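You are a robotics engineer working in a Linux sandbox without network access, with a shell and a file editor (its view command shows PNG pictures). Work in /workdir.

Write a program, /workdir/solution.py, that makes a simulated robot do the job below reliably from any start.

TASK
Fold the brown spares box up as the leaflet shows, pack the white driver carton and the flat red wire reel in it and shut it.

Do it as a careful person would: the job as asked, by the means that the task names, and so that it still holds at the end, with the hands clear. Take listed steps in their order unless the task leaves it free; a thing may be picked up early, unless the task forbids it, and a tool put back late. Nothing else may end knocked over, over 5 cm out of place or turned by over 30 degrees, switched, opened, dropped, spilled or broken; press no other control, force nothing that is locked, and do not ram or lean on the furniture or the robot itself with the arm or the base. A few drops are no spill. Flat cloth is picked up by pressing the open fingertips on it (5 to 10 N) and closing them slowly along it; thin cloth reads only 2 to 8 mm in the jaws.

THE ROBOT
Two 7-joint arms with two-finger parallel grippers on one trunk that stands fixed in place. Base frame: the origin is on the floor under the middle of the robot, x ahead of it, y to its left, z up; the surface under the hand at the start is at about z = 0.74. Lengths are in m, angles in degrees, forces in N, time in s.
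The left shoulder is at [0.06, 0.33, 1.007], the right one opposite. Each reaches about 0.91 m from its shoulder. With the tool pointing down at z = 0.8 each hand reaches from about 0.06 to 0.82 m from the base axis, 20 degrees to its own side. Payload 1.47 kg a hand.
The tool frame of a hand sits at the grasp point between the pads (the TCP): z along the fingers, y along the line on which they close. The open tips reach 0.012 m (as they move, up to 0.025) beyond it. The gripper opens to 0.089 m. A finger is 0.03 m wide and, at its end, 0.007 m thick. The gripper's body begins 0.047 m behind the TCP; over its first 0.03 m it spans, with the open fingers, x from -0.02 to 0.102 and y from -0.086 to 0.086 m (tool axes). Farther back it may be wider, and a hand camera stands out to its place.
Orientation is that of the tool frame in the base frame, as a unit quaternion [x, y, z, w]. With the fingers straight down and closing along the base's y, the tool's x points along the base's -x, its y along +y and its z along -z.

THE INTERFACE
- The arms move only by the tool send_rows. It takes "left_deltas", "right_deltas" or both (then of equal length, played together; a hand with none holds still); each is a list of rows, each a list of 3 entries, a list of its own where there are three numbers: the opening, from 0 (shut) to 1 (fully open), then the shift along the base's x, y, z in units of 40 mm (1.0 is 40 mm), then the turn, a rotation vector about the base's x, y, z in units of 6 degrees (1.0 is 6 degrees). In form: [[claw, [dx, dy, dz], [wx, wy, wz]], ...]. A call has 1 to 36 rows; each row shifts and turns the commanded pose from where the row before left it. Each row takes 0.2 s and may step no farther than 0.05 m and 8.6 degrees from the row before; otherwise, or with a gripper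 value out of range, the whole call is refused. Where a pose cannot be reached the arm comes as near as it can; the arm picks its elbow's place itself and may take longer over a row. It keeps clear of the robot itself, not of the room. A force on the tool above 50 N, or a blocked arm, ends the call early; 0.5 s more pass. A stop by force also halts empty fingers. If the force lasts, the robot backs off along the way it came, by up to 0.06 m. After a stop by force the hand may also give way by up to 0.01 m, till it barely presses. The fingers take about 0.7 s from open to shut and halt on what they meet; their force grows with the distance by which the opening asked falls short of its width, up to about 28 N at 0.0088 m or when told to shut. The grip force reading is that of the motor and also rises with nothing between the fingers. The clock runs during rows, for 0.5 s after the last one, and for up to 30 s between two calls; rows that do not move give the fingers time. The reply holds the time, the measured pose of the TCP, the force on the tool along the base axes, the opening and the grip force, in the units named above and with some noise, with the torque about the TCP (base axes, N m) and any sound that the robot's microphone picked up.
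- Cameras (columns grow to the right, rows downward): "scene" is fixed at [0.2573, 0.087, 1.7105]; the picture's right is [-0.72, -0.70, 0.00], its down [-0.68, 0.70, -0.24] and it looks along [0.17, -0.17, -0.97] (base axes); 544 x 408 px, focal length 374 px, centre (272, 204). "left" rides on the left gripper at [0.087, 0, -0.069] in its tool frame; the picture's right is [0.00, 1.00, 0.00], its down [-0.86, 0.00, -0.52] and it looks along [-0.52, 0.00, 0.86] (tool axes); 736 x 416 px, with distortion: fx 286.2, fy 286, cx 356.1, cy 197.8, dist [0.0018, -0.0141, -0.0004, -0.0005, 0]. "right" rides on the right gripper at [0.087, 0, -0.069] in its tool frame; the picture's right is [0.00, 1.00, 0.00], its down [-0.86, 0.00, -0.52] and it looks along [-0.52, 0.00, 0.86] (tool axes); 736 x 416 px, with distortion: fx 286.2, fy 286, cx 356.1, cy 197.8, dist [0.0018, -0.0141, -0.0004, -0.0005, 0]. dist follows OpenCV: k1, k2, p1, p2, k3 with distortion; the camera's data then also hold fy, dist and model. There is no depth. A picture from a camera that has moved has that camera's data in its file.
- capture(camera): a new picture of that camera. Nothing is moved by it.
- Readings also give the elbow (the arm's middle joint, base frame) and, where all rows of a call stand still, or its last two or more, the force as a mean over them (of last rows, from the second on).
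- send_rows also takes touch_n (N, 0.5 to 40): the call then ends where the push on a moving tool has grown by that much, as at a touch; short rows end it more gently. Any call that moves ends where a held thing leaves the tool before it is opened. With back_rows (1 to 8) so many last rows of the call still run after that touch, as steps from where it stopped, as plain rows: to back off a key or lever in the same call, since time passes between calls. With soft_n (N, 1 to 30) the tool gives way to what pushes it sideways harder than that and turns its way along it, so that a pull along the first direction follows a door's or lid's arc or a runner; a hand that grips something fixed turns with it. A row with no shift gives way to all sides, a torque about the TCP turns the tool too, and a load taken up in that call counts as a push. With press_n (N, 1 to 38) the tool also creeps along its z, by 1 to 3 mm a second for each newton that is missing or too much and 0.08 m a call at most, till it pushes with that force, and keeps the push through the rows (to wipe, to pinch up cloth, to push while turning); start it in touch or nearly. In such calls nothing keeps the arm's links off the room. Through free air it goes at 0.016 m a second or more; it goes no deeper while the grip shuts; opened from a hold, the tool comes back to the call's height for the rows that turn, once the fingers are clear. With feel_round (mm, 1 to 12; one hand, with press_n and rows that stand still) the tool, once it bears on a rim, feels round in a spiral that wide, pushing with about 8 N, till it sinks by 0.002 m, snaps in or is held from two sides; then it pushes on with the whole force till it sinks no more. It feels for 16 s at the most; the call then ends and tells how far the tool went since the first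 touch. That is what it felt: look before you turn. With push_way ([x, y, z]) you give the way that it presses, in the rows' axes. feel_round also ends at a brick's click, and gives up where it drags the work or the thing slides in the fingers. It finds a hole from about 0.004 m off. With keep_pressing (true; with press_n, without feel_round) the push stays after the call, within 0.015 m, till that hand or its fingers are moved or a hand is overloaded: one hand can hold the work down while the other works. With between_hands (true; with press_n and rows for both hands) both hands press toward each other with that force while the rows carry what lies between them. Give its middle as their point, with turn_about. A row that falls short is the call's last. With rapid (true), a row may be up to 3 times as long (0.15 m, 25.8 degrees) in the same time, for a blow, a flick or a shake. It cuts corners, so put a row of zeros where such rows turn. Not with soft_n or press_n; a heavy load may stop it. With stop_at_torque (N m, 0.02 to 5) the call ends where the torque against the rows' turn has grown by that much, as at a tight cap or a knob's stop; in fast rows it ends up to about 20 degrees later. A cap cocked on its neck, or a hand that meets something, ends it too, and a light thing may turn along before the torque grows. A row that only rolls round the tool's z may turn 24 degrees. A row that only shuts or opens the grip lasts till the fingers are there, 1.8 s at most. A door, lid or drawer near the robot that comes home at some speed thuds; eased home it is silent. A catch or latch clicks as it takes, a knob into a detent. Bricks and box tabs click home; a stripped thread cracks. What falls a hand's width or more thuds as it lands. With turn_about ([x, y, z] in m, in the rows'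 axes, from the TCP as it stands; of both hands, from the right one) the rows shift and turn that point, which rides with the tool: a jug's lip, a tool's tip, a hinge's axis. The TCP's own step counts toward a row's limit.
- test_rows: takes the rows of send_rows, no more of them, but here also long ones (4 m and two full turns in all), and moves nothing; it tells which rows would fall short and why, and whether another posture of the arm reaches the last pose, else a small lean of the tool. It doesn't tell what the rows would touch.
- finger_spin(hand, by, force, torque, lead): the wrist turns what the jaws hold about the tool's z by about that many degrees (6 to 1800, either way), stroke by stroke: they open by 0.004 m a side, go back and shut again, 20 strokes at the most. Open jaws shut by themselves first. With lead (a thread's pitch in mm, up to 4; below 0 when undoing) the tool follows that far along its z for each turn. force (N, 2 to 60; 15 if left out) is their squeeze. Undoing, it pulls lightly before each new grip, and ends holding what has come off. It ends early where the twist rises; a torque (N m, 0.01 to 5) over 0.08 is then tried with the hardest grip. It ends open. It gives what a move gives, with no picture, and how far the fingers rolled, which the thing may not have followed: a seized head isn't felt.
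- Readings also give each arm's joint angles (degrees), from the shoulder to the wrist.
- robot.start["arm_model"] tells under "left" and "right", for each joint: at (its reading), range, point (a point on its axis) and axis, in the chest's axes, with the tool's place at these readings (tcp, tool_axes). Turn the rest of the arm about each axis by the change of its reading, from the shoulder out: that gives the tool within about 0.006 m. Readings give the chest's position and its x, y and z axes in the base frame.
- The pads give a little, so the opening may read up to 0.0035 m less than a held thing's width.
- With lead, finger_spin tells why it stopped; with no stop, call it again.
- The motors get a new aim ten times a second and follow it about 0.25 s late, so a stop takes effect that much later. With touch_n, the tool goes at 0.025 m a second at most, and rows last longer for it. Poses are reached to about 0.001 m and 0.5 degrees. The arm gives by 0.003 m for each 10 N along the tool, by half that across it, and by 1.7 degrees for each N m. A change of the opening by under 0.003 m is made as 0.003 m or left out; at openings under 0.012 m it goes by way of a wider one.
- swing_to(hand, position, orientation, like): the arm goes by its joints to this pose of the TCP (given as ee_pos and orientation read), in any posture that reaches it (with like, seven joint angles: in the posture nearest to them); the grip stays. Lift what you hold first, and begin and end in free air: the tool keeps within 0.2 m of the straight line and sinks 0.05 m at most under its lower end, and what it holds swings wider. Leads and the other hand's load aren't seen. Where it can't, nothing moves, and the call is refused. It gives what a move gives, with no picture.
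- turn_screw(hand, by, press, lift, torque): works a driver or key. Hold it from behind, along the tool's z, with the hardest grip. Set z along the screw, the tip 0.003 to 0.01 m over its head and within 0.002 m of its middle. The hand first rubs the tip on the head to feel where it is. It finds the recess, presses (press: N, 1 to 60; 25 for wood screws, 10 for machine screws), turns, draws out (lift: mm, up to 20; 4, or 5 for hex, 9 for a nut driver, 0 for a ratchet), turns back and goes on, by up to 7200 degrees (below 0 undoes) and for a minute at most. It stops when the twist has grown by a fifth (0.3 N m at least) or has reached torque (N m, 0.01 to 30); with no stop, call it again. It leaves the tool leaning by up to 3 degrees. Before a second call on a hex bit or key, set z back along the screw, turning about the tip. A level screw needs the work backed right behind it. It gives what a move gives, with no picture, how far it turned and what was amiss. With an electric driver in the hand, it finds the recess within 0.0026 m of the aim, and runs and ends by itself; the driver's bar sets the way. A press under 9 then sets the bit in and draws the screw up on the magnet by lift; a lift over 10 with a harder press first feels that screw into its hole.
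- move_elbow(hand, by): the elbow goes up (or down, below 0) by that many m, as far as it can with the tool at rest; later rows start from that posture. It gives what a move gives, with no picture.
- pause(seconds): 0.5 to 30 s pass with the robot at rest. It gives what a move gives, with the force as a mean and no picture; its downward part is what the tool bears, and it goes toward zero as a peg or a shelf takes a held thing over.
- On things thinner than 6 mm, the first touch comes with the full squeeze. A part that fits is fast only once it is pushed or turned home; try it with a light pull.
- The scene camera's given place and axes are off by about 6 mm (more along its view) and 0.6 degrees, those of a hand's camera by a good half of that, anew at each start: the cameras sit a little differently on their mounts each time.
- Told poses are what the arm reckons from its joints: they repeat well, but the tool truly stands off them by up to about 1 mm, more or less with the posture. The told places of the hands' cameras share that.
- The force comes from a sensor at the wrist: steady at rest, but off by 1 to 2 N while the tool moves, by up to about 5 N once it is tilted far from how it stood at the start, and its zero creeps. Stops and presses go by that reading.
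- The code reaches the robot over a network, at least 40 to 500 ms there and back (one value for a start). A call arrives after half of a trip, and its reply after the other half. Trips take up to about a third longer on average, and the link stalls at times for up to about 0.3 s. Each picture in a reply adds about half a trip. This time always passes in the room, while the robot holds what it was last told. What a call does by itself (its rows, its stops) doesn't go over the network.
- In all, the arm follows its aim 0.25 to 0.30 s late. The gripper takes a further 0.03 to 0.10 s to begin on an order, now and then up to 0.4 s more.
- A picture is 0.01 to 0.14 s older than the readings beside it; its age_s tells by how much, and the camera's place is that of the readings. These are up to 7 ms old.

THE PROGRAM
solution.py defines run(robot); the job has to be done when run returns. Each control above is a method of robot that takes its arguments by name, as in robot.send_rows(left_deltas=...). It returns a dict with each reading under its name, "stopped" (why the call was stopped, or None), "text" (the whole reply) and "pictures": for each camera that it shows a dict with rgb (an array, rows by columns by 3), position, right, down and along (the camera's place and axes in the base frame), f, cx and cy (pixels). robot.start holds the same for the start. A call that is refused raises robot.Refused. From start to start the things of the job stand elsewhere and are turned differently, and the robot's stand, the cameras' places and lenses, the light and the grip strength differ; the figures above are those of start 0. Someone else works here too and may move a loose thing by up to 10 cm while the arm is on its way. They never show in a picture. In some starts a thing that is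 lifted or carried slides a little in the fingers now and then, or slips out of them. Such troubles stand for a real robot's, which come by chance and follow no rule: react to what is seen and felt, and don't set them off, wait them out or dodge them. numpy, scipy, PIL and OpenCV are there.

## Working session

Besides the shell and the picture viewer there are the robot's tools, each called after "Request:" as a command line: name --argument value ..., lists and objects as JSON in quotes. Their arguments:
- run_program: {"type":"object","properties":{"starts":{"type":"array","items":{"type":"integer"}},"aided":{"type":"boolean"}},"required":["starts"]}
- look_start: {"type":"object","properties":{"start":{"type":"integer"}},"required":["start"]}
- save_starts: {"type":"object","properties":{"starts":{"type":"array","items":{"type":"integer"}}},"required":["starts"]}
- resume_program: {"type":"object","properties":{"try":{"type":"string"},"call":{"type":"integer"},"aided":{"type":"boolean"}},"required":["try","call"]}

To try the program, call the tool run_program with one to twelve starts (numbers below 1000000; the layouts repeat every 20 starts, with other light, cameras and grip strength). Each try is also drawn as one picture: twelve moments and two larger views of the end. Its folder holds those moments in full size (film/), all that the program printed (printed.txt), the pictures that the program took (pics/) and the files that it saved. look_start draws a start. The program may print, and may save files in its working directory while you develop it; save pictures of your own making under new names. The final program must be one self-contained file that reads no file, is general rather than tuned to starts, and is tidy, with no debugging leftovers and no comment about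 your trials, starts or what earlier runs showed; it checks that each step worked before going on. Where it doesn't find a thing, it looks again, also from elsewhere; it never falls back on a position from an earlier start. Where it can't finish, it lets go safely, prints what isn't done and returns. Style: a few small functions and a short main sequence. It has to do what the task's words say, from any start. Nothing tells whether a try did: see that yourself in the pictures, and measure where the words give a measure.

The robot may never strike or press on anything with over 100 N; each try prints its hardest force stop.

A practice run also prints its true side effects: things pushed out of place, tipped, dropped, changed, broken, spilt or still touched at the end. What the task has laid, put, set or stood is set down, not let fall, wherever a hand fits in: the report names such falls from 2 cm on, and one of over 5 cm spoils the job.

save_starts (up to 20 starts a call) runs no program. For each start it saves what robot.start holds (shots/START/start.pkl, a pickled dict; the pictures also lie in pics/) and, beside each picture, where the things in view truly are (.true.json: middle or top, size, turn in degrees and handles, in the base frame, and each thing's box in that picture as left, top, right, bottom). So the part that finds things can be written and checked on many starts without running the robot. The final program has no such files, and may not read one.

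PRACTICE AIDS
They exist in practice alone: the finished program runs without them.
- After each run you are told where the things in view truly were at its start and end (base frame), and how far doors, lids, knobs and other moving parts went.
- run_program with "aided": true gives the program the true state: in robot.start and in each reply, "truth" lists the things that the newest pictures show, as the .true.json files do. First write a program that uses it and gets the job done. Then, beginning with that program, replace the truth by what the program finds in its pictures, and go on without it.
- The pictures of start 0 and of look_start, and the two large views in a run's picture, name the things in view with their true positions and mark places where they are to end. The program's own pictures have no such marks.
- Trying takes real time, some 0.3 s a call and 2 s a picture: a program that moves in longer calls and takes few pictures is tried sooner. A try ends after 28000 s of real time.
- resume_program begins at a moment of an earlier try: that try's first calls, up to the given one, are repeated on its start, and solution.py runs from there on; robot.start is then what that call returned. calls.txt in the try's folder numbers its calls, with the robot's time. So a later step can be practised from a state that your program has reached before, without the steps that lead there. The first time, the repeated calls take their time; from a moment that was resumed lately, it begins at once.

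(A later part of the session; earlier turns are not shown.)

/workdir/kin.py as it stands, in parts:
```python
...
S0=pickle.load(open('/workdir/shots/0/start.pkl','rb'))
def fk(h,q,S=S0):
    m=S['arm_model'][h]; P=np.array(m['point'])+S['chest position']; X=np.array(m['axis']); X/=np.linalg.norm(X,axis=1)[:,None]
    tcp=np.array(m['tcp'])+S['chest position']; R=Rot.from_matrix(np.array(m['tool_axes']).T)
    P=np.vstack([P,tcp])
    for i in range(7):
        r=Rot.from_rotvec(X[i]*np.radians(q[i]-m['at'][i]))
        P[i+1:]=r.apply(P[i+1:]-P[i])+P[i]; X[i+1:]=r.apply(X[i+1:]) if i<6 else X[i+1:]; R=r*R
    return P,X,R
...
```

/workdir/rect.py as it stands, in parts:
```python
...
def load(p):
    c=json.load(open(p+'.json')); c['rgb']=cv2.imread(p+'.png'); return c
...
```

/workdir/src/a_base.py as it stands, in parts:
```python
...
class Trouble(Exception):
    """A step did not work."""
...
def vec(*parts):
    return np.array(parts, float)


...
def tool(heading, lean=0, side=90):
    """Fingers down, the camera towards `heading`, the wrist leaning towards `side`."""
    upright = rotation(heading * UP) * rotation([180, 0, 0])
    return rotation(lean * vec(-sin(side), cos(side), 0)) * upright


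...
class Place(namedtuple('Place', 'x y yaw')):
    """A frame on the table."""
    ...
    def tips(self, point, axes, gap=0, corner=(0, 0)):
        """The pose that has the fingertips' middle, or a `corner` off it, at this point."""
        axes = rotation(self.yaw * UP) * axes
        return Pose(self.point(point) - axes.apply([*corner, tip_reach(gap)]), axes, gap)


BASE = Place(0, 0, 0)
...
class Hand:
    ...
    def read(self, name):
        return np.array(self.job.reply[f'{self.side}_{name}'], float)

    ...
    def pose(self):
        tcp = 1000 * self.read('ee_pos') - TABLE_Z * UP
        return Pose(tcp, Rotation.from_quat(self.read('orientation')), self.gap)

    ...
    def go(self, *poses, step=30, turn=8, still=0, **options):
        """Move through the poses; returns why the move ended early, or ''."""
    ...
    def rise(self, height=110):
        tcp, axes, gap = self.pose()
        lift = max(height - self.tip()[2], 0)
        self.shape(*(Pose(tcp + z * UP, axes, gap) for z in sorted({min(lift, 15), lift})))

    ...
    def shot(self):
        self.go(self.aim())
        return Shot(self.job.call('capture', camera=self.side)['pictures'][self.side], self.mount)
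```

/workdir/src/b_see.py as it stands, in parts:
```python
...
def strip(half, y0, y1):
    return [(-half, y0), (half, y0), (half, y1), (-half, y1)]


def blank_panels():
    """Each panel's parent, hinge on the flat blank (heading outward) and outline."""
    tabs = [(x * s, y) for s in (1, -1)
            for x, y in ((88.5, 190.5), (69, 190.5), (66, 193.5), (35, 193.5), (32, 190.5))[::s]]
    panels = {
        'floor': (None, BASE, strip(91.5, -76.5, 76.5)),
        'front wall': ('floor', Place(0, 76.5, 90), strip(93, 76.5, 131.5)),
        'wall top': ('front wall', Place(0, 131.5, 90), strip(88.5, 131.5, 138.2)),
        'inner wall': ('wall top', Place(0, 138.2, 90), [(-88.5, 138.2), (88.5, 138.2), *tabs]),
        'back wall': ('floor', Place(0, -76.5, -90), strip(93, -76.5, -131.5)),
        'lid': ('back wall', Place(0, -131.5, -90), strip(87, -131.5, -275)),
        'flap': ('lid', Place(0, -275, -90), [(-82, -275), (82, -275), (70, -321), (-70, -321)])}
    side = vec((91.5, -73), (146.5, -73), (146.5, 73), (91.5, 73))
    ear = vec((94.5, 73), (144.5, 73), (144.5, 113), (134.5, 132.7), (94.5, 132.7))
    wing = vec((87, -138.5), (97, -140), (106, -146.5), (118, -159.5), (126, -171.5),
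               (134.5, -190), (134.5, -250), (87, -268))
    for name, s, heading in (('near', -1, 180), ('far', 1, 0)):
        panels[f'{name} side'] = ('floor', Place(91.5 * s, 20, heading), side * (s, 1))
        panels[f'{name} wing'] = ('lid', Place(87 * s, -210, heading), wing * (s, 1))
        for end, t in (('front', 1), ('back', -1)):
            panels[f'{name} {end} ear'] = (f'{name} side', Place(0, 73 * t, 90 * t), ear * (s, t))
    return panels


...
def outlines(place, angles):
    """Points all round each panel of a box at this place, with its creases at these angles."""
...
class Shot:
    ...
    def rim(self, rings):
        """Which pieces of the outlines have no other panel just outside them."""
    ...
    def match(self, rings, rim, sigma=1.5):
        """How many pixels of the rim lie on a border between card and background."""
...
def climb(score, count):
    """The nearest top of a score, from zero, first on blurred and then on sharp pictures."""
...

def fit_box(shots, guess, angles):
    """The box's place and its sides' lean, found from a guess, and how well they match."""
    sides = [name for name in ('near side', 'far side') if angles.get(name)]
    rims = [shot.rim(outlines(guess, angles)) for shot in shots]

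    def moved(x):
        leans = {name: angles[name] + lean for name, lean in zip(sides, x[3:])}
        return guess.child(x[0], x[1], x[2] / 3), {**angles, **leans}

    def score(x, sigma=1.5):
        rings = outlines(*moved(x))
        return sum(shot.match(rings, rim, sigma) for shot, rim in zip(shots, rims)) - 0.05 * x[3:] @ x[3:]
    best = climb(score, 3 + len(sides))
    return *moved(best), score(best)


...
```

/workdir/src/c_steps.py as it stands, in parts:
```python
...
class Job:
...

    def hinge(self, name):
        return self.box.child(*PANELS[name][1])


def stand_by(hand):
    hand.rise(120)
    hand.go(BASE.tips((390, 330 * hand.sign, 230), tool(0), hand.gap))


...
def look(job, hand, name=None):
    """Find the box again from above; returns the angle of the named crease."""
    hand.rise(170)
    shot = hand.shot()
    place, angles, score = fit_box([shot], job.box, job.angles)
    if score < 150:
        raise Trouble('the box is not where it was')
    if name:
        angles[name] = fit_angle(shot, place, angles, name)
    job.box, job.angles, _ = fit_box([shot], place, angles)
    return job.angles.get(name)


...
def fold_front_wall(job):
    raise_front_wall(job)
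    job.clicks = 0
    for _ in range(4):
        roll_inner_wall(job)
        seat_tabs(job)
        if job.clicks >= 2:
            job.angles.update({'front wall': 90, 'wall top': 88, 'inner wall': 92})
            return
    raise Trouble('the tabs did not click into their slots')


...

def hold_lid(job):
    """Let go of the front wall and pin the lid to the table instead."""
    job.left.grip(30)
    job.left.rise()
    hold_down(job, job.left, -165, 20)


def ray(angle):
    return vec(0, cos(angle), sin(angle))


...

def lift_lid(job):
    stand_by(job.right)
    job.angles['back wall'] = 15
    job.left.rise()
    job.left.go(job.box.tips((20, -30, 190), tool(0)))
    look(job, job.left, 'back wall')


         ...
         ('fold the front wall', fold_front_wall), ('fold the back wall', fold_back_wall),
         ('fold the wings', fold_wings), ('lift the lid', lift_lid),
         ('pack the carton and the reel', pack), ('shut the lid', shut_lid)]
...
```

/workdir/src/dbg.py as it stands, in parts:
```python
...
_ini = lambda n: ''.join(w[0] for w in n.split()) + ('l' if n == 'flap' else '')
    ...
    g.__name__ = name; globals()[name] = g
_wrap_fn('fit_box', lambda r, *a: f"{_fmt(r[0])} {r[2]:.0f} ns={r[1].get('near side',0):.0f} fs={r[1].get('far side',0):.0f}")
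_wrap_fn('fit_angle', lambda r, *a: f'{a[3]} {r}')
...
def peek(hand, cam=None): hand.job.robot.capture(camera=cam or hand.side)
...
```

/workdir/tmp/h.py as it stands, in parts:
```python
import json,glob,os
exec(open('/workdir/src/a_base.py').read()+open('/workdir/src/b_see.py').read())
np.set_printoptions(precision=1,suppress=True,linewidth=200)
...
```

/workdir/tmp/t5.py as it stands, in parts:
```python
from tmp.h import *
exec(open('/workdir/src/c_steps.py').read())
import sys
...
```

View /workdir/runs/049_start5/film.png

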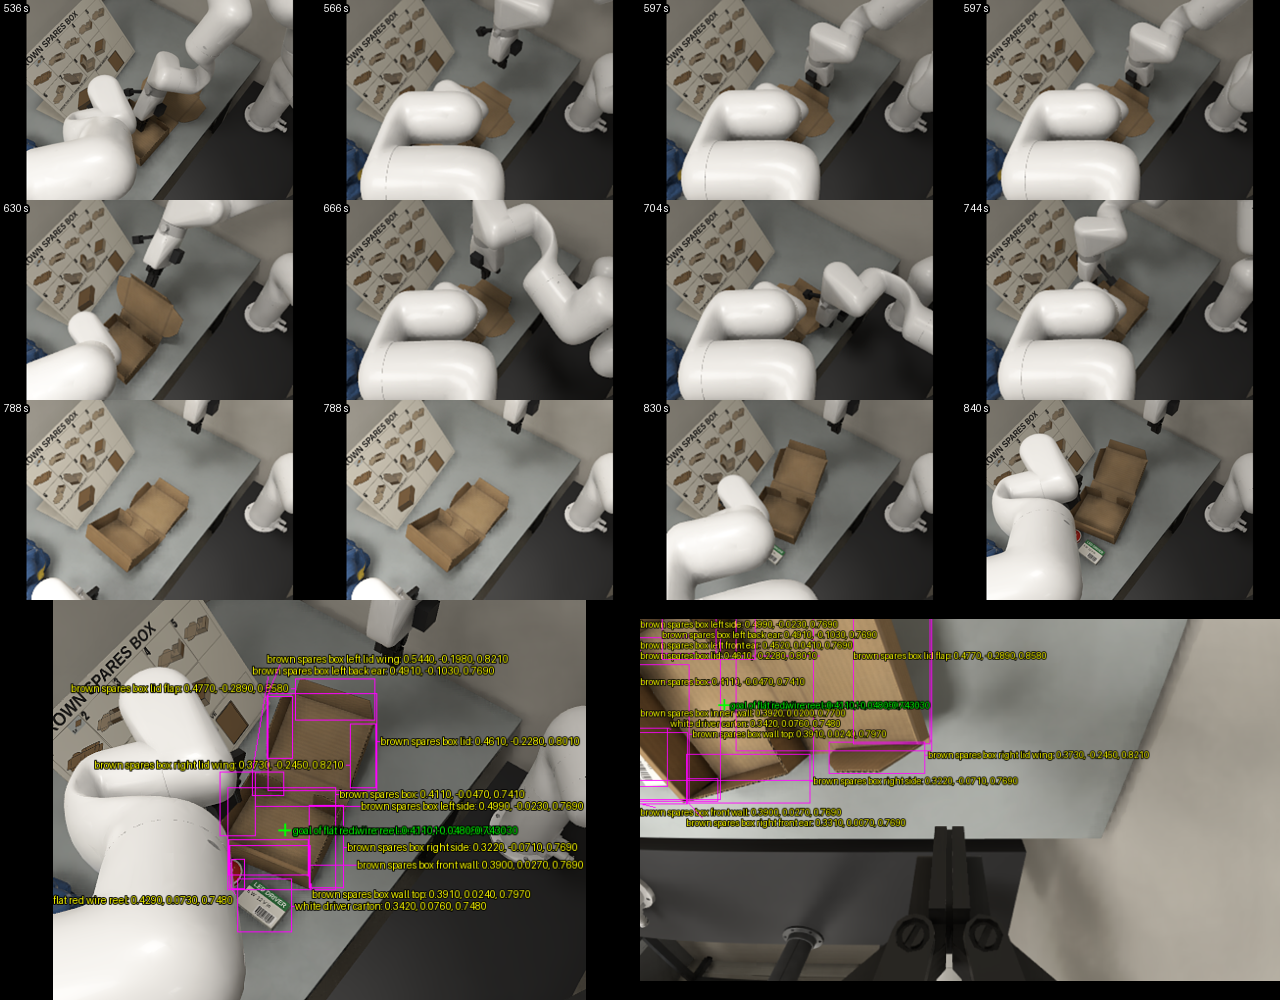

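```bash
cd /workdir && cp -r src tmp/src_049 && python3 - <<'E'
import re
p='src/b_see.py'; s=open(p).read()
s=s.replace("""'floor': (None, BASE, strip(91.5, -76.5, 76.5)),""","""'floor': (None, Place(0, -76.5, 90), strip(91.5, -76.5, 76.5)),""")
s=s.replace("""'back wall': ('floor', Place(0, -76.5, -90)""","""'back wall': (None, Place(0, -76.5, -90)""")
s=s.replace('''def fit_box(shots, guess, angles):
    """The box's place and its sides' lean, found from a guess, and how well they match."""
    sides = [name for name in ('near side', 'far side') if angles.get(name)]
    rims = [shot.rim(outlines(guess, angles)) for shot in shots]

    def moved(x):
        leans = {name: angles[name] + lean for name, lean in zip(sides, x[3:])}
''','''def fit_box(shots, guess, angles, loose=()):
    """The box's place and its loose panels' angles, found from a guess, and how well they match."""
    loose = [name for name in loose if angles.get(name)]
    rims = [shot.rim(outlines(guess, angles)) for shot in shots]

    def moved(x):
        leans = {name: angles[name] + lean for name, lean in zip(loose, x[3:])}
''').replace("best = climb(score, 3 + len(sides))","best = climb(score, 3 + len(loose))")
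open(p,'w').write(s)

p='src/c_steps.py'; s=open(p).read()
s=s.replace('''    def hinge(self, name):
''','''    def loose(self):
        """The panels whose lean changes by itself."""
        return ('floor', 'back wall') if 'inner wall' in self.angles else ('near side', 'far side')

    def hinge(self, name):
''')
s=s.replace("fit_box([shot], job.box, job.angles)","fit_box([shot], job.box, job.angles, job.loose())").replace("fit_box([shot], place, angles)","fit_box([shot], place, angles, job.loose())")
s=s.replace("job.angles.update({'front wall': 90, 'wall top': 88, 'inner wall': 92})","job.angles.update({'near side': 90, 'far side': 90, 'front wall': 90, 'wall top': 88, 'inner wall': 92})")
s=s.replace('''    hold_lid(job)
    job.right.go(job.hinge('flap').tips((-30, 0, 170), tool(0)))
''','''    hold_lid(job)
    job.angles.update({'floor': 26, 'back wall': 0})
    job.right.go(job.hinge('flap').tips((-30, 0, 170), tool(0)))
''')
s=s.replace('''def lift_lid(job):
    stand_by(job.right)
    job.angles['back wall'] = 15
    job.left.rise()
    job.left.go(job.box.tips((20, -30, 190), tool(0)))
    look(job, job.left, 'back wall')
''','''def overlook(job):
    """Look at the box from above with the left hand; returns how far its floor is tipped."""
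    job.left.rise(150)
    job.left.go(job.box.tips((20, -30, 200), tool(0)))
    return look(job, job.left, 'floor')


def right_box(job):
    """Pinning the lid has tipped the box back; press its floor down on the table again."""
    hand = job.left
    stand_by(job.right)
    for _ in range(4):
        tilt = overlook(job)
        if tilt < 6:
            job.angles['floor'] = 0
            return
        way = [job.box.tips(vec(0, -76.5, 5) + 70 * ray(a), tool(-90)) for a in (tilt + 25, tilt / 2, 0)]
        hand.go(job.box.tips((0, -30, 160), tool(-90)), way[0])
        hand.go(*way[1:], step=3, still=2, touch_n=10)
        job.angles.update({'floor': 0, 'back wall': tilt})
    raise Trouble('the box does not stand on its floor')
''')
s=s.replace("('lift the lid', lift_lid)","('stand the box on its floor', right_box)")
s=s.replace('''    left.go(job.box.tips((20, -30, 190), tool(0)))
    look(job, left, 'back wall')
    box,''','''    overlook(job)
    box,''')
open(p,'w').write(s)
p='src/dbg.py'; s=open(p).read()
s=s.replace('''ns={r[1].get('near side',0):.0f} fs={r[1].get('far side',0):.0f}")''','''" + ' '.join(f"{_ini(k)}={r[1][k]:.0f}" for k in (a[3] if len(a) > 3 else ()) if r[1].get(k)))''')
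open(p,'w').write(s)
E
./bd 049 6
```

```text
049_start5 call 353
```

Request:
resume_program --try "049_start5" --call 353 --aided true

```text
start 5: the program ran to its end; ended at 905 s after 142 calls; force stops 0; side effects: none; picture: runs/050_start5/film.png
truly, at the start (base frame, m): brown spares box middle [0.4, -0.166, 0.741], turned -177.0 degrees; white driver carton middle [0.301, 0.095, 0.748], turned 130.0 degrees; brown spares box inside top [0.4, -0.168, 0.743], turned -177.0 degrees; flat red wire reel middle [0.426, 0.161, 0.748], turned -89.0 degrees; brown spares box back wall middle [0.406, -0.27, 0.741], turned to -0.0 degrees (shut 90.0, open 0.0); brown spares box inner wall middle [0.391, -0.001, 0.741], turned to -0.0 degrees (shut 90.0, open 0.0); blue workshop t-shirt middle [0.578, 0.358, 0.784], its own corners (two of the hem, then the upper outer ends) [[0.672, 0.366, 0.744], [0.568, 0.339, 0.742], [0.658, 0.487, 0.752], [0.647, 0.298, 0.741]], the middle of its top edge [0.467, 0.39, 0.744], 12% lying open; brown spares box right back ear middle [0.287, -0.275, 0.741], turned to 0.0 degrees (shut 90.0, open 0.0); brown spares box left back ear middle [0.525, -0.262, 0.741], turned to 0.0 degrees (shut 90.0, open 0.0); brown spares box right side middle [0.281, -0.172, 0.741], turned to -0.0 degrees (shut 90.0, open 0.0); brown spares box left side middle [0.519, -0.159, 0.741], turned to -0.0 degrees (shut 90.0, open 0.0); brown spares box wall top middle [0.393, -0.031, 0.741], turned to -0.0 degrees (shut 90.0, open 0.0); brown spares box lid middle [0.412, -0.369, 0.741], turned to 0.0 degrees (shut 90.0, open 0.0); brown spares box front wall middle [0.395, -0.062, 0.741], turned to -0.0 degrees (shut 90.0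, open 0.0); brown spares box right lid wing middle [0.304, -0.378, 0.741], turned to 0.0 degrees (shut 90.0, open 0.0); brown spares box left lid wing middle [0.52, -0.366, 0.741], turned to 0.0 degrees (shut 90.0, open 0.0)
truly, at the end (base frame, m): brown spares box middle [0.381, 0.087, 0.741], turned 180.0 degrees; white driver carton middle [0.346, 0.09, 0.751], turned 180.0 degrees; brown spares box inside top [0.381, 0.085, 0.743], turned 180.0 degrees; flat red wire reel middle [0.425, 0.09, 0.751], turned -89.0 degrees; brown spares box lid flap middle [0.381, -0.161, 0.863], turned to 61.8 degrees (shut 90.0, open 0.0); brown spares box wall top middle [0.381, 0.16, 0.797], turned to 88.1 degrees (shut 90.0, open 0.0); brown spares box front wall middle [0.381, 0.164, 0.769], turned to 89.5 degrees (shut 90.0, open 0.0); brown spares box inner wall middle [0.381, 0.157, 0.77], turned to 91.1 degrees (shut 90.0, open 0.0); brown spares box right front ear middle [0.319, 0.16, 0.769], turned to 89.6 degrees (shut 90.0, open 0.0); brown spares box left front ear middle [0.444, 0.16, 0.769], turned to 89.6 degrees (shut 90.0, open 0.0); brown spares box right side middle [0.289, 0.087, 0.769], turned to 89.1 degrees (shut 90.0, open 0.0); brown spares box left side middle [0.473, 0.087, 0.769], turned to 89.1 degrees (shut 90.0, open 0.0); brown spares box lid middle [0.381, -0.1, 0.804], turned to -0.2 degrees (shut 90.0, open 0.0); brown spares box right lid wing middle [0.293, -0.092, 0.824], turned to 87.4 degrees (shut 90.0, open 0.0); brown spares box left lid wing middle [0.469, -0.093, 0.824], turned to 87.0 degrees (shut 90.0, open 0.0); brown spares box right back ear middle [0.318, 0.011, 0.769], turned to 84.7 degrees (shut 90.0, open 0.0)
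truly, parts that move: brown spares box back wall turns from 90 (shut) to 0 (open) degrees: -0 at the start, -0.1 to 81.7 on the way, 29.8 at the end; brown spares box inner wall turns from 90 (shut) to 0 (open) degrees: -0 at the start, -0 to 91.7 on the way, 91.1 at the end; brown spares box right back ear turns from 90 (shut) to 0 (open) degrees: 0 at the start, 0 to 86.8 on the way, 84.7 at the end; brown spares box left back ear turns from 90 (shut) to 0 (open) degrees: 0 at the start, 0 to 89 on the way, 85.2 at the end; brown spares box right side turns from 90 (shut) to 0 (open) degrees: -0 at the start, -0 to 89.2 on the way, 89.1 at the end; brown spares box left side turns from 90 (shut) to 0 (open) degrees: -0 at the start, -0 to 89.2 on the way, 89.1 at the end; brown spares box wall top turns from 90 (shut) to 0 (open) degrees: -0 at the start, -0 to 89.1 on the way, 88.1 at the end; brown spares box lid turns from 90 (shut) to 0 (open) degrees: 0 at the start, -0.4 to 13.4 on the way, -0.2 at the end
```

```bash
cd /workdir && ./lp l 'TRUE|\*|STEP|Stop|STOP|right_box|shut|raise|<<' 120
```

```text
#STEP 6 fold_wings 353
359 feel l [ -0.1 -164. 4.4] F[0.2 0.9 1.1] g0.0 STOP touch
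365 shot TRUE bw=28 fw=90 iw=91.1 fs=89 fl=31 ns=89 wt=88.1 box(377,80,0.0, tilt 28)
* fit_box (378.8,90.4,-0.6) 751 f=28
* fit_angle flap 25.5
* fit_box (378.8,90.0,-0.6) 774 f=28
374 shot TRUE bw=28 fw=90 iw=91.1 fs=89 fl=62 ns=89 wt=88.1 box(378,80,0.0, tilt 28)
* fit_box (379.5,93.1,-0.6) 562 f=29
* fit_angle flap 54.0
* fit_box (379.5,93.1,-0.6) 562 f=30
379 feel r [-155.1 -210.1 0.3] F[-0.1 0.1 0.1] g0.0 STOP touch
380 pry r [-152.7 -209.7 0.3] F[-0.1 -0.1 -0.1] g0.0 STOP touch
* pry False
390 shot TRUE bw=28 fw=90 iw=91.1 fs=89 fl=62 nw=4 ns=89 wt=88.1 box(381,78,0.0, tilt 28)
* fit_box (382.2,90.0,-0.5) 419 f=30
* fit_angle near wing 0.0
* fit_box (382.2,90.0,-0.5) 418 f=31
394 feel r [-155.5 -209.5 0.2] F[-0.2 -0.4 0.2] g0.0 STOP touch
395 pry r [-152.4 -209.6 0.3] F[-0.1 0.1 -0.2] g0.0 STOP touch
* pry True
407 shot TRUE bw=28 fw=90 iw=91.1 fs=89 fl=62 nw=88 ns=89 wt=88.1 box(381,77,0.0, tilt 28)
* fit_box (382.9,90.1,-0.2) 416 f=31
* fit_angle near wing 87.0
* fit_box (383.6,90.5,-0.5) 438 f=32
412 feel r [ 154.8 -210.1 0.1] F[-0.2 0.1 0. ] g0.0 STOP touch
413 pry r [ 148.3 -210. 0.9] F[1.6 0.3 0.5] g0.0 STOP touch
* pry True
425 shot TRUE bw=28 fw=90 iw=91.1 fw=87 fs=89 fl=62 nw=88 ns=89 wt=88.1 box(381,77,0.0, tilt 28)
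* fit_box (381.3,89.0,0.2) 433 f=33
* fit_angle far wing 87.0
* fit_box (381.3,89.0,0.2) 424 f=33
#STEP 7 right_box 426
434 shot TRUE bw=28 fw=90 iw=91.1 fw=87 fs=89 fl=62 ns=89 wt=88.1 box(381,77,0.0, tilt 28)
* fit_box (380.5,89.1,-0.4) 1305 f=29
* fit_angle floor 30.0
* fit_box (380.5,89.1,-0.4) 1310 f=29
435 right_box l [ 0.3 -35.7 62.1] F[0.6 0.3 0.5] g0.0
436 right_box l [ 0. -6.1 3.8] F[0.4 0.1 0.3] g0.0
442 shot TRUE bw=30 fw=90 iw=91.1 fw=87 fs=89 fl=62 ns=89 wt=88.1 box(381,87,0.0)
* fit_box (380.3,89.6,-0.3) 1296 bw=28
* fit_angle floor 0.0
* fit_box (380.3,89.6,-0.3) 1300 bw=28
#STEP 8 pack 442
446 shot TRUE fw=90 iw=91.1 fw=87 fs=89 fl=62 nw=87 ns=89 wt=88.1 box(381,87,0.0) carton(321,317,0.0) e reel(322,432,91.0)
* sight carton (320.5,317.8,0.0)
455 feel l [-34.6 0. 6. ] F[0.6 0.2 0.7] g51.1 STOP touch
461 shot TRUE bw=30 fw=90 iw=91.1 fs=89 fl=62 nw=87 ns=89 wt=88.1 box(381,87,0.0) carton(346,90,0.0) e reel(322,432,91.0)
* sight carton (343.5,90.8,0.0)
465 shot TRUE bw=30 fw=90 iw=91.1 fw=87 fs=89 fl=62 nw=87 ns=89 wt=88.1 box(381,87,0.0) e reel(322,432,91.0)
* sight reel (320.0,433.0,0.0)
474 feel l [42.5 0.7 6.5] F[0.3 0.1 0.8] g52.1 STOP touch
480 shot TRUE bw=30 fw=90 iw=91.1 fw=87 fs=89 fl=62 ns=89 wt=88.1 box(381,87,0.0) carton(346,90,0.0) e reel(425,90,91.0)
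* sight reel (422.0,91.0,-1.0)
#STEP 9 shut_lid 480
486 shot TRUE bw=30 fw=90 iw=91.1 fw=87 fs=89 fl=62 ns=89 wt=88.1 box(381,87,0.0) carton(346,90,0.0) e reel(425,90,91.0)
* fit_box (380.6,89.7,-0.4) 1290 bw=28
* fit_angle floor 0.0
* fit_box (380.6,89.7,-0.4) 1293 bw=28
487 shut_lid l [ 0. 112.3 27.2] F[ 0.1 0.5 -0.4] g30.4
488 shut_lid l [-0.1 90.8 28. ] F[ 0.4 0.8 -0.3] g30.4
489 raise_lid r [ 2.9 -368.6 164.9] F[0.2 0. 0.1] g0.0 q[ 45 -38 -51 150 -3 56 3] STOP the arm was blocked (forearm on something ou
Stopped: the right arm ran into something. Not done: shut the lid.
492 rise r [ 2. -369. 190.4] F[ 0.1 -0.3 0.8] g0.0 STOP the arm was blocked (forearm on something ou
```

```bash
cd /workdir && ls runs/050_start5/film; tail -8 runs/050_start5/calls.txt | cut -c1-400; ./lg l '^(42[5-9]|43[0-3]|48[6-9]|49)' 30
```

```text
00_536s.png
01_566s.png
02_597s.png
03_630s.png
04_666s.png
05_705s.png
06_705s.png
07_743s.png
08_783s.png
09_824s.png
10_868s.png
11_905s.png
488 894.3 s send_rows
489 896.0 s send_rows
490 897.7 s send_rows
491 898.6 s send_rows
492 900.5 s send_rows
493 902.4 s send_rows
494 903.3 s send_rows
495 905.2 s send_rows
== runs/050_start5
425 shot<look TRUE bw=28 fw=90 iw=91.1 fw=87 fs=89 fl=62 nw=88 ns=89 wt=88.1 box(381,77,0.0, tilt 28)
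426 turn_round<fold_wings r [ -0.5 -310.4 130.7] F[-0.1 0.1 0.1] g0.0
427 rise<stand_by r [ -0.3 -310.4 130.7] F[0. 0.1 0.3] g0.0
428 stand_by<right_box r [ 8.1 -419. 230. ] F[-0.2 -0.2 -0.1] g0.0
429 rise<overlook l [ -4.1 -158.7 7.7] F[ 0.2 0.3 -0.1] g0.0
430 rise<overlook l [ -4. -158.3 140.4] F[ 0.4 0.3 -0.5] g0.0
431 overlook<right_box l [ 19.9 -30.9 199.4] F[ 0.5 -0.2 0. ] g0.0
432 rise<look l [ 19.9 -30.8 199.5] F[ 0.5 -0.2 0.2] g0.0
433 shot<look l [ 19.9 -30.8 199.5] F[ 0.5 -0.3 0.2] g0.0
486 shot<look TRUE bw=30 fw=90 iw=91.1 fw=87 fs=89 fl=62 ns=89 wt=88.1 box(381,87,0.0) carton(346,90,0.0) e reel(425,90,91.0)
487 shut_lid l [ 0. 112.3 27.2] F[ 0.1 0.5 -0.4] g30.4
488 shut_lid l [-0.1 90.8 28. ] F[ 0.4 0.8 -0.3] g30.4
489 raise_lid<shut_lid r [ 2.9 -368.6 164.9] F[0.2 0. 0.1] g0.0 q[ 45 -38 -51 150 -3 56 3] STOP the arm was blocked (forearm on something ou
490 grip<let_go r [ 2.9 -368.4 165. ] F[0.2 0. 0.2] g0.0 q[ 45 -38 -51 150 -3 56 3]
491 rise<let_go r [ 2.3 -367.1 178.6] F[-0. 0.4 0.2] g0.0 q[ 45 -39 -49 148 -3 58 4]
492 rise<let_go r [ 2. -369. 190.4] F[ 0.1 -0.3 0.8] g0.0 STOP the arm was blocked (forearm on something ou
493 grip<let_go l [-0.7 92. 29.7] F[ 0.4 0.5 -0.1] g50.3
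494 rise<let_go l [-0. 92.5 44.8] F[ 0.4 0.6 -0.4] g50.3
495 rise<let_go l [ -1.1 92.2 200.1] F[ 0.5 0.4 -0.6] g50.3
```

View /workdir/runs/050_start5/film.png

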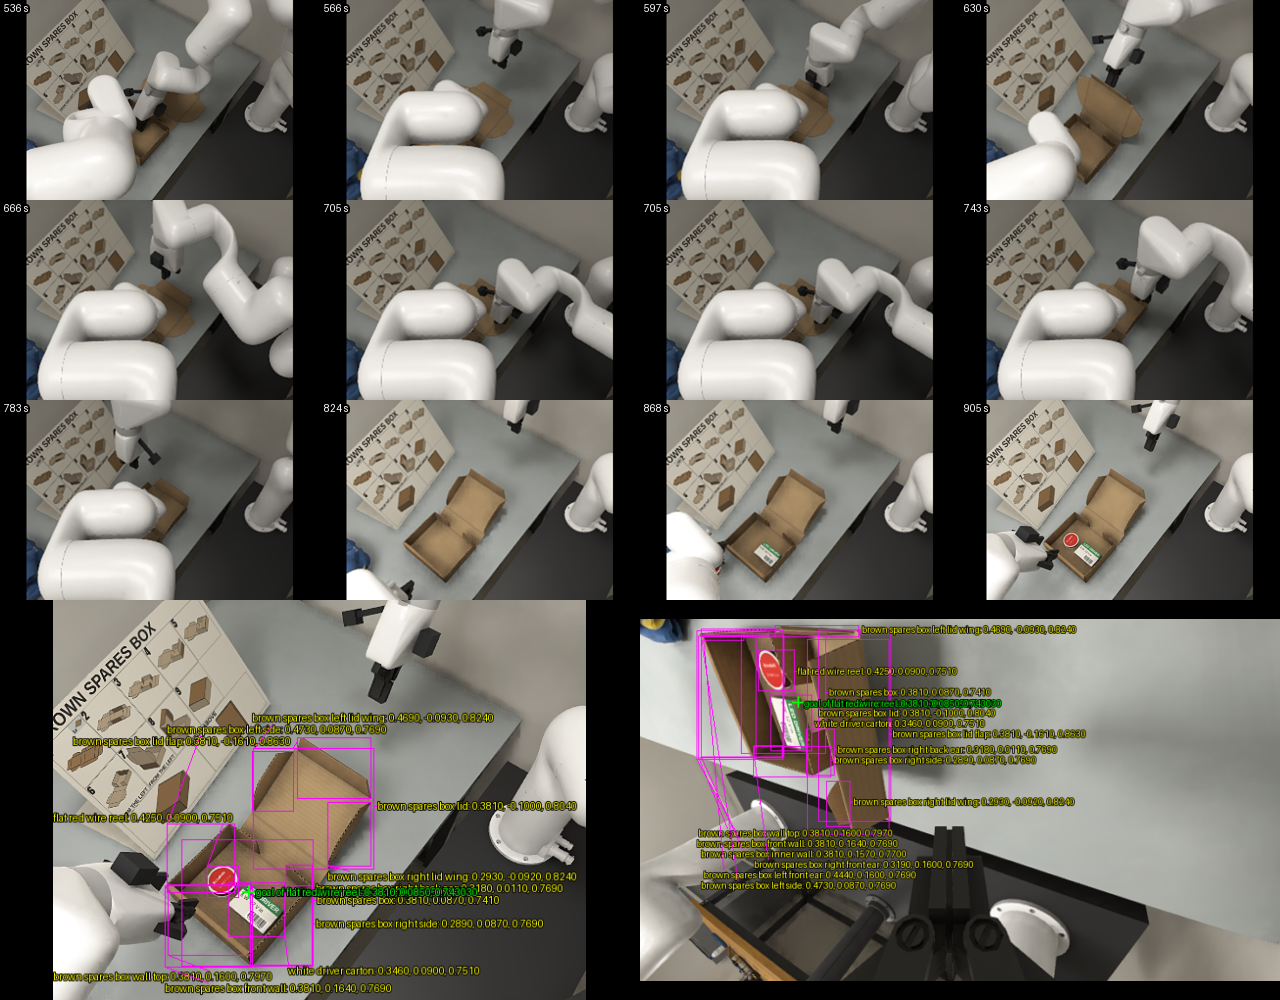

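```bash
cd /workdir && cat kin.py | head -60; ./ex 050 9 488 <<'E'
print(R.read('elbow'), R.read('joint angles'), R.pose().tcp)
for k in ('right',):
    print({a: (np.round(b,3).tolist() if a!='joints' else b) for a,b in job.robot.start['arm_model'][k].items()} if isinstance(job.robot.start.get('arm_model',{}).get(k),dict) else job.robot.start.get('arm_model'))
L.rise(250)
L.go(BASE.tips((450, 150, 350), tool(-90, 60, 90)))
peek(L)
L.go(BASE.tips((450, 100, 350), tool(-90, 100, 70)))
peek(L)
E
```

```text
import numpy as np, pickle
from scipy.spatial.transform import Rotation as Rot
S0=pickle.load(open('/workdir/shots/0/start.pkl','rb'))
def fk(h,q,S=S0):
    m=S['arm_model'][h]; P=np.array(m['point'])+S['chest position']; X=np.array(m['axis']); X/=np.linalg.norm(X,axis=1)[:,None]
    tcp=np.array(m['tcp'])+S['chest position']; R=Rot.from_matrix(np.array(m['tool_axes']).T)
    P=np.vstack([P,tcp])
    for i in range(7):
        r=Rot.from_rotvec(X[i]*np.radians(q[i]-m['at'][i]))
        P[i+1:]=r.apply(P[i+1:]-P[i])+P[i]; X[i+1:]=r.apply(X[i+1:]) if i<6 else X[i+1:]; R=r*R
    return P,X,R
def jac(h,q,at=None):
    P,X,R=fk(h,q); at=P[7] if at is None else at
    return np.vstack([np.cross(X,at-P[:7]).T,X.T])
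if __name__=='__main__':
    np.set_printoptions(precision=3,suppress=True,linewidth=200)
    for h in ('left','right'):
        P,X,R=fk(h,np.zeros(7)); print(h); print(np.c_[P[:7],X],P[7]); print(R.as_matrix())
050_start5 call 488
```

Request:
resume_program --try "050_start5" --call 488 --aided true

```text
start 5: the program crashed; ended at 894 s after 0 calls; force stops 0; side effects: none; picture: runs/051_start5/film.png
truly, at the start (base frame, m): brown spares box middle [0.4, -0.166, 0.741], turned -177.0 degrees; white driver carton middle [0.301, 0.095, 0.748], turned 130.0 degrees; brown spares box inside top [0.4, -0.168, 0.743], turned -177.0 degrees; flat red wire reel middle [0.426, 0.161, 0.748], turned -89.0 degrees; brown spares box back wall middle [0.406, -0.27, 0.741], turned to -0.0 degrees (shut 90.0, open 0.0); brown spares box inner wall middle [0.391, -0.001, 0.741], turned to -0.0 degrees (shut 90.0, open 0.0); blue workshop t-shirt middle [0.578, 0.358, 0.784], its own corners (two of the hem, then the upper outer ends) [[0.672, 0.366, 0.744], [0.568, 0.339, 0.742], [0.658, 0.487, 0.752], [0.647, 0.298, 0.741]], the middle of its top edge [0.467, 0.39, 0.744], 12% lying open; brown spares box right back ear middle [0.287, -0.275, 0.741], turned to 0.0 degrees (shut 90.0, open 0.0); brown spares box left back ear middle [0.525, -0.262, 0.741], turned to 0.0 degrees (shut 90.0, open 0.0); brown spares box right side middle [0.281, -0.172, 0.741], turned to -0.0 degrees (shut 90.0, open 0.0); brown spares box left side middle [0.519, -0.159, 0.741], turned to -0.0 degrees (shut 90.0, open 0.0); brown spares box wall top middle [0.393, -0.031, 0.741], turned to -0.0 degrees (shut 90.0, open 0.0); brown spares box lid middle [0.412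, -0.369, 0.741], turned to 0.0 degrees (shut 90.0, open 0.0); brown spares box front wall middle [0.395, -0.062, 0.741], turned to -0.0 degrees (shut 90.0, open 0.0); brown spares box right lid wing middle [0.304, -0.378, 0.741], turned to 0.0 degrees (shut 90.0, open 0.0); brown spares box left lid wing middle [0.52, -0.366, 0.741], turned to 0.0 degrees (shut 90.0, open 0.0)
truly, at the end (base frame, m): brown spares box middle [0.381, 0.087, 0.741], turned 180.0 degrees; white driver carton middle [0.346, 0.09, 0.751], turned 180.0 degrees; brown spares box inside top [0.381, 0.085, 0.743], turned 180.0 degrees; flat red wire reel middle [0.425, 0.09, 0.751], turned -89.0 degrees; brown spares box wall top middle [0.381, 0.16, 0.797], turned to 88.1 degrees (shut 90.0, open 0.0); brown spares box front wall middle [0.381, 0.164, 0.769], turned to 89.5 degrees (shut 90.0, open 0.0); brown spares box inner wall middle [0.381, 0.157, 0.77], turned to 91.1 degrees (shut 90.0, open 0.0); brown spares box right front ear middle [0.319, 0.16, 0.769], turned to 89.6 degrees (shut 90.0, open 0.0); brown spares box left front ear middle [0.444, 0.16, 0.769], turned to 89.6 degrees (shut 90.0, open 0.0); brown spares box right side middle [0.289, 0.087, 0.769], turned to 89.1 degrees (shut 90.0, open 0.0); brown spares box left side middle [0.473, 0.087, 0.769], turned to 89.1 degrees (shut 90.0, open 0.0); brown spares box right back ear middle [0.318, 0.011, 0.769], turned to 84.7 degrees (shut 90.0, open 0.0); brown spares box left back ear middle [0.444, 0.011, 0.769], turned to 85.2 degrees (shut 90.0, open 0.0); brown spares box back wall middle [0.381, -0.014, 0.755], turned to 29.8 degrees (shut 90.0, open 0.0); brown spares box lid flap middle [0.381, -0.161, 0.863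], turned to 61.8 degrees (shut 90.0, open 0.0); blue workshop t-shirt middle [0.578, 0.358, 0.784], its own corners (two of the hem, then the upper outer ends) [[0.672, 0.366, 0.744], [0.568, 0.339, 0.742], [0.658, 0.487, 0.752], [0.647, 0.298, 0.741]], the middle of its top edge [0.467, 0.39, 0.744], 12% lying open
truly, parts that move: brown spares box back wall turns from 90 (shut) to 0 (open) degrees: -0 at the start, -0 to 30.4 on the way, 29.8 at the end; brown spares box inner wall turns from 90 (shut) to 0 (open) degrees: -0 at the start, -0 to 91.7 on the way, 91.1 at the end; brown spares box right back ear turns from 90 (shut) to 0 (open) degrees: 0 at the start, 0 to 85.4 on the way, 84.7 at the end; brown spares box left back ear turns from 90 (shut) to 0 (open) degrees: 0 at the start, 0 to 85.9 on the way, 85.2 at the end; brown spares box right side turns from 90 (shut) to 0 (open) degrees: -0 at the start, -0 to 89.2 on the way, 89.1 at the end; brown spares box left side turns from 90 (shut) to 0 (open) degrees: -0 at the start, -0 to 89.2 on the way, 89.1 at the end; brown spares box wall top turns from 90 (shut) to 0 (open) degrees: -0 at the start, -0 to 88.9 on the way, 88.1 at the end; brown spares box lid turns from 90 (shut) to 0 (open) degrees: 0 at the start, -0.4 to 0.2 on the way, -0.2 at the end
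                                                                                                                                                                                                                                                                                                                                                                                                                                                                                                                                                                                                                                                                                                                                                                                                                                                                                                                                                                                                                         
Traceback (most recent call last):
  File "solution.py", line 1092, in run
    try: _run(spy)
         ~~~~^^^^^
  File "solution.py", line 1001, in run
    step(job)
    ~~~~^^^^^
  File "solution.py", line 1089, in g
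    step(j)
    ~~~~^^^
  File "solution.py", line 1013, in exp
    print({a: (np.round(b,3).tolist() if a!='joints' else b) for a,b in job.robot.start['arm_model'][k].items()} if isinstance(job.robot.start.get('arm_model',{}).get(k),dict) else job.robot.start.get('arm_model'))
               ~~~~~~~~^^^^^
numpy._core._exceptions._UFuncOutputCastingError: Cannot cast ufunc 'multiply' output from dtype('float64') to dtype('bool') with casting rule 'same_kind'
```

```bash
cd /workdir && ./lg l . 12 | cut -c1-200; python3 kin.py; python3 -c "
from kin import *
np.set_printoptions(precision=3,suppress=True)
print(S0['arm_model']['right']['range'])
P,X,R=fk('right',[45,-38,-51,150,-3,56,3]); print(P)"; ./mont l -2 -1
```

```text
== runs/051_start5
step(j)
~~~~^^^
File "solution.py", line 1013, in exp
print({a: (np.round(b,3).tolist() if a!='joints' else b) for a,b in job.robot.start['arm_model'][k].items()} if isinstance(job.robot.start.get('arm_model',{}).get(k),dict) else job.robot.start.get('ar
~~~~~~~~^^^^^
return _wrapfunc(a, 'round', decimals=decimals, out=out)
return _wrapit(obj, method, *args, **kwds)
result = getattr(arr, method)(*args, **kwds)
numpy._core._exceptions._UFuncOutputCastingError: Cannot cast ufunc 'multiply' output from dtype('float64') to dtype('bool') with casting rule 'same_kind'
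left
[[ 0.06   0.33   1.007  0.     0.    -1.   ]
 [ 0.06   0.33   1.007  0.     1.     0.   ]
 [ 0.06   0.33   1.3    0.    -0.    -1.   ]
 [ 0.112  0.33   1.3    0.     1.    -0.   ]
 [ 0.035  0.33   1.643 -0.    -0.    -1.   ]
 [ 0.035  0.33   1.643  0.     1.    -0.   ]
 [-0.041  0.33   1.74  -0.    -0.    -1.   ]] [-0.041  0.33   1.89 ]
[[-1. -0.  0.]
 [ 0. -1.  0.]
 [ 0.  0.  1.]]
right
[[ 0.06  -0.33   1.007  0.     0.     1.   ]
 [ 0.06  -0.33   1.007 -0.     1.     0.   ]
 [ 0.06  -0.33   1.3    0.    -0.     1.   ]
 [ 0.112 -0.33   1.3   -0.     1.     0.   ]
 [ 0.035 -0.33   1.643  0.    -0.     1.   ]
 [ 0.035 -0.33   1.643 -0.     1.    -0.   ]
 [-0.041 -0.33   1.74   0.     0.     1.   ]] [-0.041 -0.33   1.89 ]
[[-1.  0.  0.]
 [-0. -1.  0.]
 [ 0.  0.  1.]]
[[-175.0, 175.0], [-116.0, 118.0], [-175.0, 175.0], [-3.0, 181.0], [-175.0, 175.0], [-95.0, 178.0], [-175.0, 175.0]]
[[ 0.06  -0.33   1.007]
 [ 0.06  -0.33   1.007]
 [-0.068 -0.458  1.238]
 [-0.02  -0.468  1.258]
 [ 0.307 -0.403  1.148]
 [ 0.307 -0.403  1.148]
 [ 0.382 -0.358  1.062]
 [ 0.382 -0.292  0.927]]Traceback (most recent call last):
  File "/workdir/./mont", line 5, in <module>
    fs=[allp[int(a)] if a[0]=='-' else sorted(glob.glob(f'{run}/pics/{int(a):03d}_*.png'))[0] if a.isdigit() else glob.glob(f'{run}/{a}*')[0] for a in sys.argv[2:]]
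        ~~~~^^^^^^^^
IndexError: list index out of range
```

```bash
cd /workdir && ./ex 050 9 488 <<'E'
print(R.read('elbow'), R.read('joint angles'), R.pose().tcp)
L.rise(250)
L.go(BASE.tips((400, 100, 350), tool(45, 40, 45)))
peek(L)
L.go(BASE.tips((400, 50, 400), tool(45, 75, 45)))
peek(L)
L.go(BASE.tips((400, 50, 400), tool(80, 75, 80)))
peek(L)
peek(L, 'scene')
E
```

```text
050_start5 call 488
```

Request:
resume_program --try "050_start5" --call 488

```text
start 5: the program ran to its end; ended at 905 s after 9 calls; force stops 0; side effects: none; picture: runs/052_start5/film.png
truly, at the start (base frame, m): brown spares box middle [0.4, -0.166, 0.741], turned -177.0 degrees; white driver carton middle [0.301, 0.095, 0.748], turned 130.0 degrees; brown spares box inside top [0.4, -0.168, 0.743], turned -177.0 degrees; flat red wire reel middle [0.426, 0.161, 0.748], turned -89.0 degrees; brown spares box back wall middle [0.406, -0.27, 0.741], turned to -0.0 degrees (shut 90.0, open 0.0); brown spares box inner wall middle [0.391, -0.001, 0.741], turned to -0.0 degrees (shut 90.0, open 0.0); blue workshop t-shirt middle [0.578, 0.358, 0.784], its own corners (two of the hem, then the upper outer ends) [[0.672, 0.366, 0.744], [0.568, 0.339, 0.742], [0.658, 0.487, 0.752], [0.647, 0.298, 0.741]], the middle of its top edge [0.467, 0.39, 0.744], 12% lying open; brown spares box right back ear middle [0.287, -0.275, 0.741], turned to 0.0 degrees (shut 90.0, open 0.0); brown spares box left back ear middle [0.525, -0.262, 0.741], turned to 0.0 degrees (shut 90.0, open 0.0); brown spares box right side middle [0.281, -0.172, 0.741], turned to -0.0 degrees (shut 90.0, open 0.0); brown spares box left side middle [0.519, -0.159, 0.741], turned to -0.0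 degrees (shut 90.0, open 0.0); brown spares box wall top middle [0.393, -0.031, 0.741], turned to -0.0 degrees (shut 90.0, open 0.0); brown spares box lid middle [0.412, -0.369, 0.741], turned to 0.0 degrees (shut 90.0, open 0.0); brown spares box front wall middle [0.395, -0.062, 0.741], turned to -0.0 degrees (shut 90.0, open 0.0); brown spares box right lid wing middle [0.304, -0.378, 0.741], turned to 0.0 degrees (shut 90.0, open 0.0); brown spares box left lid wing middle [0.52, -0.366, 0.741], turned to 0.0 degrees (shut 90.0, open 0.0)
truly, at the end (base frame, m): brown spares box middle [0.381, 0.087, 0.741], turned 180.0 degrees; white driver carton middle [0.346, 0.09, 0.751], turned 180.0 degrees; brown spares box inside top [0.381, 0.085, 0.743], turned 180.0 degrees; flat red wire reel middle [0.425, 0.09, 0.751], turned -89.0 degrees; brown spares box lid flap middle [0.381, -0.161, 0.863], turned to 61.8 degrees (shut 90.0, open 0.0); brown spares box lid middle [0.381, -0.1, 0.804], turned to -0.2 degrees (shut 90.0, open 0.0); brown spares box left lid wing middle [0.469, -0.093, 0.824], turned to 87.0 degrees (shut 90.0, open 0.0); brown spares box right lid wing middle [0.293, -0.092, 0.824], turned to 87.4 degrees (shut 90.0, open 0.0); brown spares box wall top middle [0.381, 0.16, 0.797], turned to 88.1 degrees (shut 90.0, open 0.0); brown spares box left side middle [0.473, 0.087, 0.769], turned to 89.1 degrees (shut 90.0, open 0.0); brown spares box left back ear middle [0.444, 0.011, 0.769], turned to 85.2 degrees (shut 90.0, open 0.0); brown spares box inner wall middle [0.381, 0.157, 0.77], turned to 91.1 degrees (shut 90.0, open 0.0); brown spares box front wall middle [0.381, 0.164, 0.769], turned to 89.5 degrees (shut 90.0, open 0.0);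 brown spares box right back ear middle [0.318, 0.011, 0.769], turned to 84.7 degrees (shut 90.0, open 0.0); brown spares box right side middle [0.289, 0.087, 0.769], turned to 89.1 degrees (shut 90.0, open 0.0); brown spares box right front ear middle [0.319, 0.16, 0.769], turned to 89.6 degrees (shut 90.0, open 0.0)
truly, parts that move: brown spares box back wall turns from 90 (shut) to 0 (open) degrees: -0 at the start, -0 to 29.8 on the way, 29.8 at the end; brown spares box inner wall turns from 90 (shut) to 0 (open) degrees: -0 at the start, -0 to 91.1 on the way, 91.1 at the end; brown spares box right back ear turns from 90 (shut) to 0 (open) degrees: 0 at the start, 0 to 84.7 on the way, 84.7 at the end; brown spares box left back ear turns from 90 (shut) to 0 (open) degrees: 0 at the start, 0 to 85.2 on the way, 85.2 at the end; brown spares box right side turns from 90 (shut) to 0 (open) degrees: -0 at the start, -0 to 89.1 on the way, 89.1 at the end; brown spares box left side turns from 90 (shut) to 0 (open) degrees: -0 at the start, -0 to 89.1 on the way, 89.1 at the end; brown spares box wall top turns from 90 (shut) to 0 (open) degrees: -0 at the start, -0 to 88.1 on the way, 88.1 at the end; brown spares box lid turns from 90 (shut) to 0 (open) degrees: 0 at the start, -0.2 to 0 on the way, -0.2 at the end
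```

```bash
cd /workdir && ./lg l . 14 | cut -c1-200;  ./mont l -4 -3 -2 -1
```

```text
== runs/052_start5
#STEP 0 exp 488
[-0.  -0.4  1.3] [ 39.6 -34.5 -32.8 138.3 -18.5  72.6  17.2] [ 390.5 -330.2  254.3]
489 rise<exp l [ 0.1 91.5 42.9] F[ 0.3 0.6 -0.6] g30.4
490 rise<exp l [ -0.2 90.8 250.6] F[0.2 0.6 0. ] g30.4
491 exp l [ 20.2 10.7 349.6] F[ 0.9 0.1 -0.5] g0.0
492 exp
493 exp l [ 19.4 -38.1 399.5] F[ 0.6 0.9 -0.6] g0.0
494 exp
495 exp l [ 20.6 -39.9 400.1] F[-0. 0.7 -0.9] g0.0
496 exp
497 exp
The box is folded, packed and shut.
```

View /workdir/tmp/m.png

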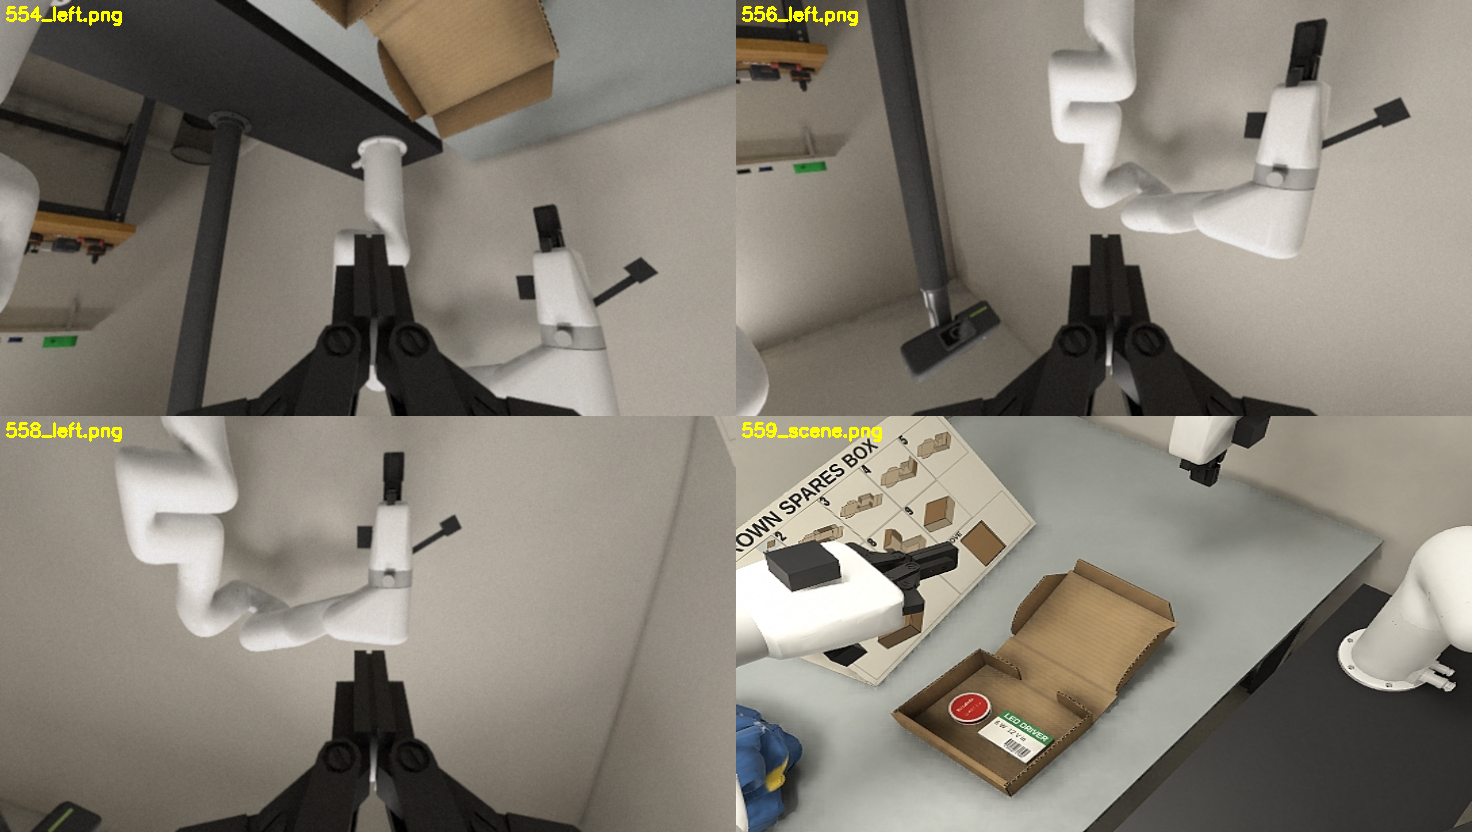

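```bash
cd /workdir && ls shots | tr '\n' ' '; cat > tmp/wall.py <<'E'
import pickle, numpy as np, cv2
ims=[]
for s in range(20):
    S=pickle.load(open(f'shots/{s}/start.pkl','rb')); p=S['pictures']['scene']
    X,Y=np.meshgrid(np.arange(900,0,-5)/1000,np.arange(700,-1000,-5)/1000,indexing='ij')
    P=np.stack([X,Y,0*X+0.74],-1)-p['position']
    z=P@np.array(p['along']); u=p['f']*(P@np.array(p['right']))/z+p['cx']; v=p['f']*(P@np.array(p['down']))/z+p['cy']
    im=cv2.remap(np.uint8(p['rgb'])[...,::-1],np.float32(u),np.float32(v),cv2.INTER_LINEAR)
    for y in (-500,-600,-700): cv2.line(im,((700-y)//5,0),((700-y)//5,25),(0,0,255),1)
    cv2.putText(im,str(s),(5,20),0,0.7,(0,255,255),2); ims.append(im)
cv2.imwrite('tmp/m.png',np.vstack([np.hstack(ims[i:i+4]) for i in range(0,20,4)]))
E
python3 tmp/wall.py
```

```text
0 1 10 11 12 13 14 15 16 17 18 19 2 3 4 5 6 7 8 9 
```

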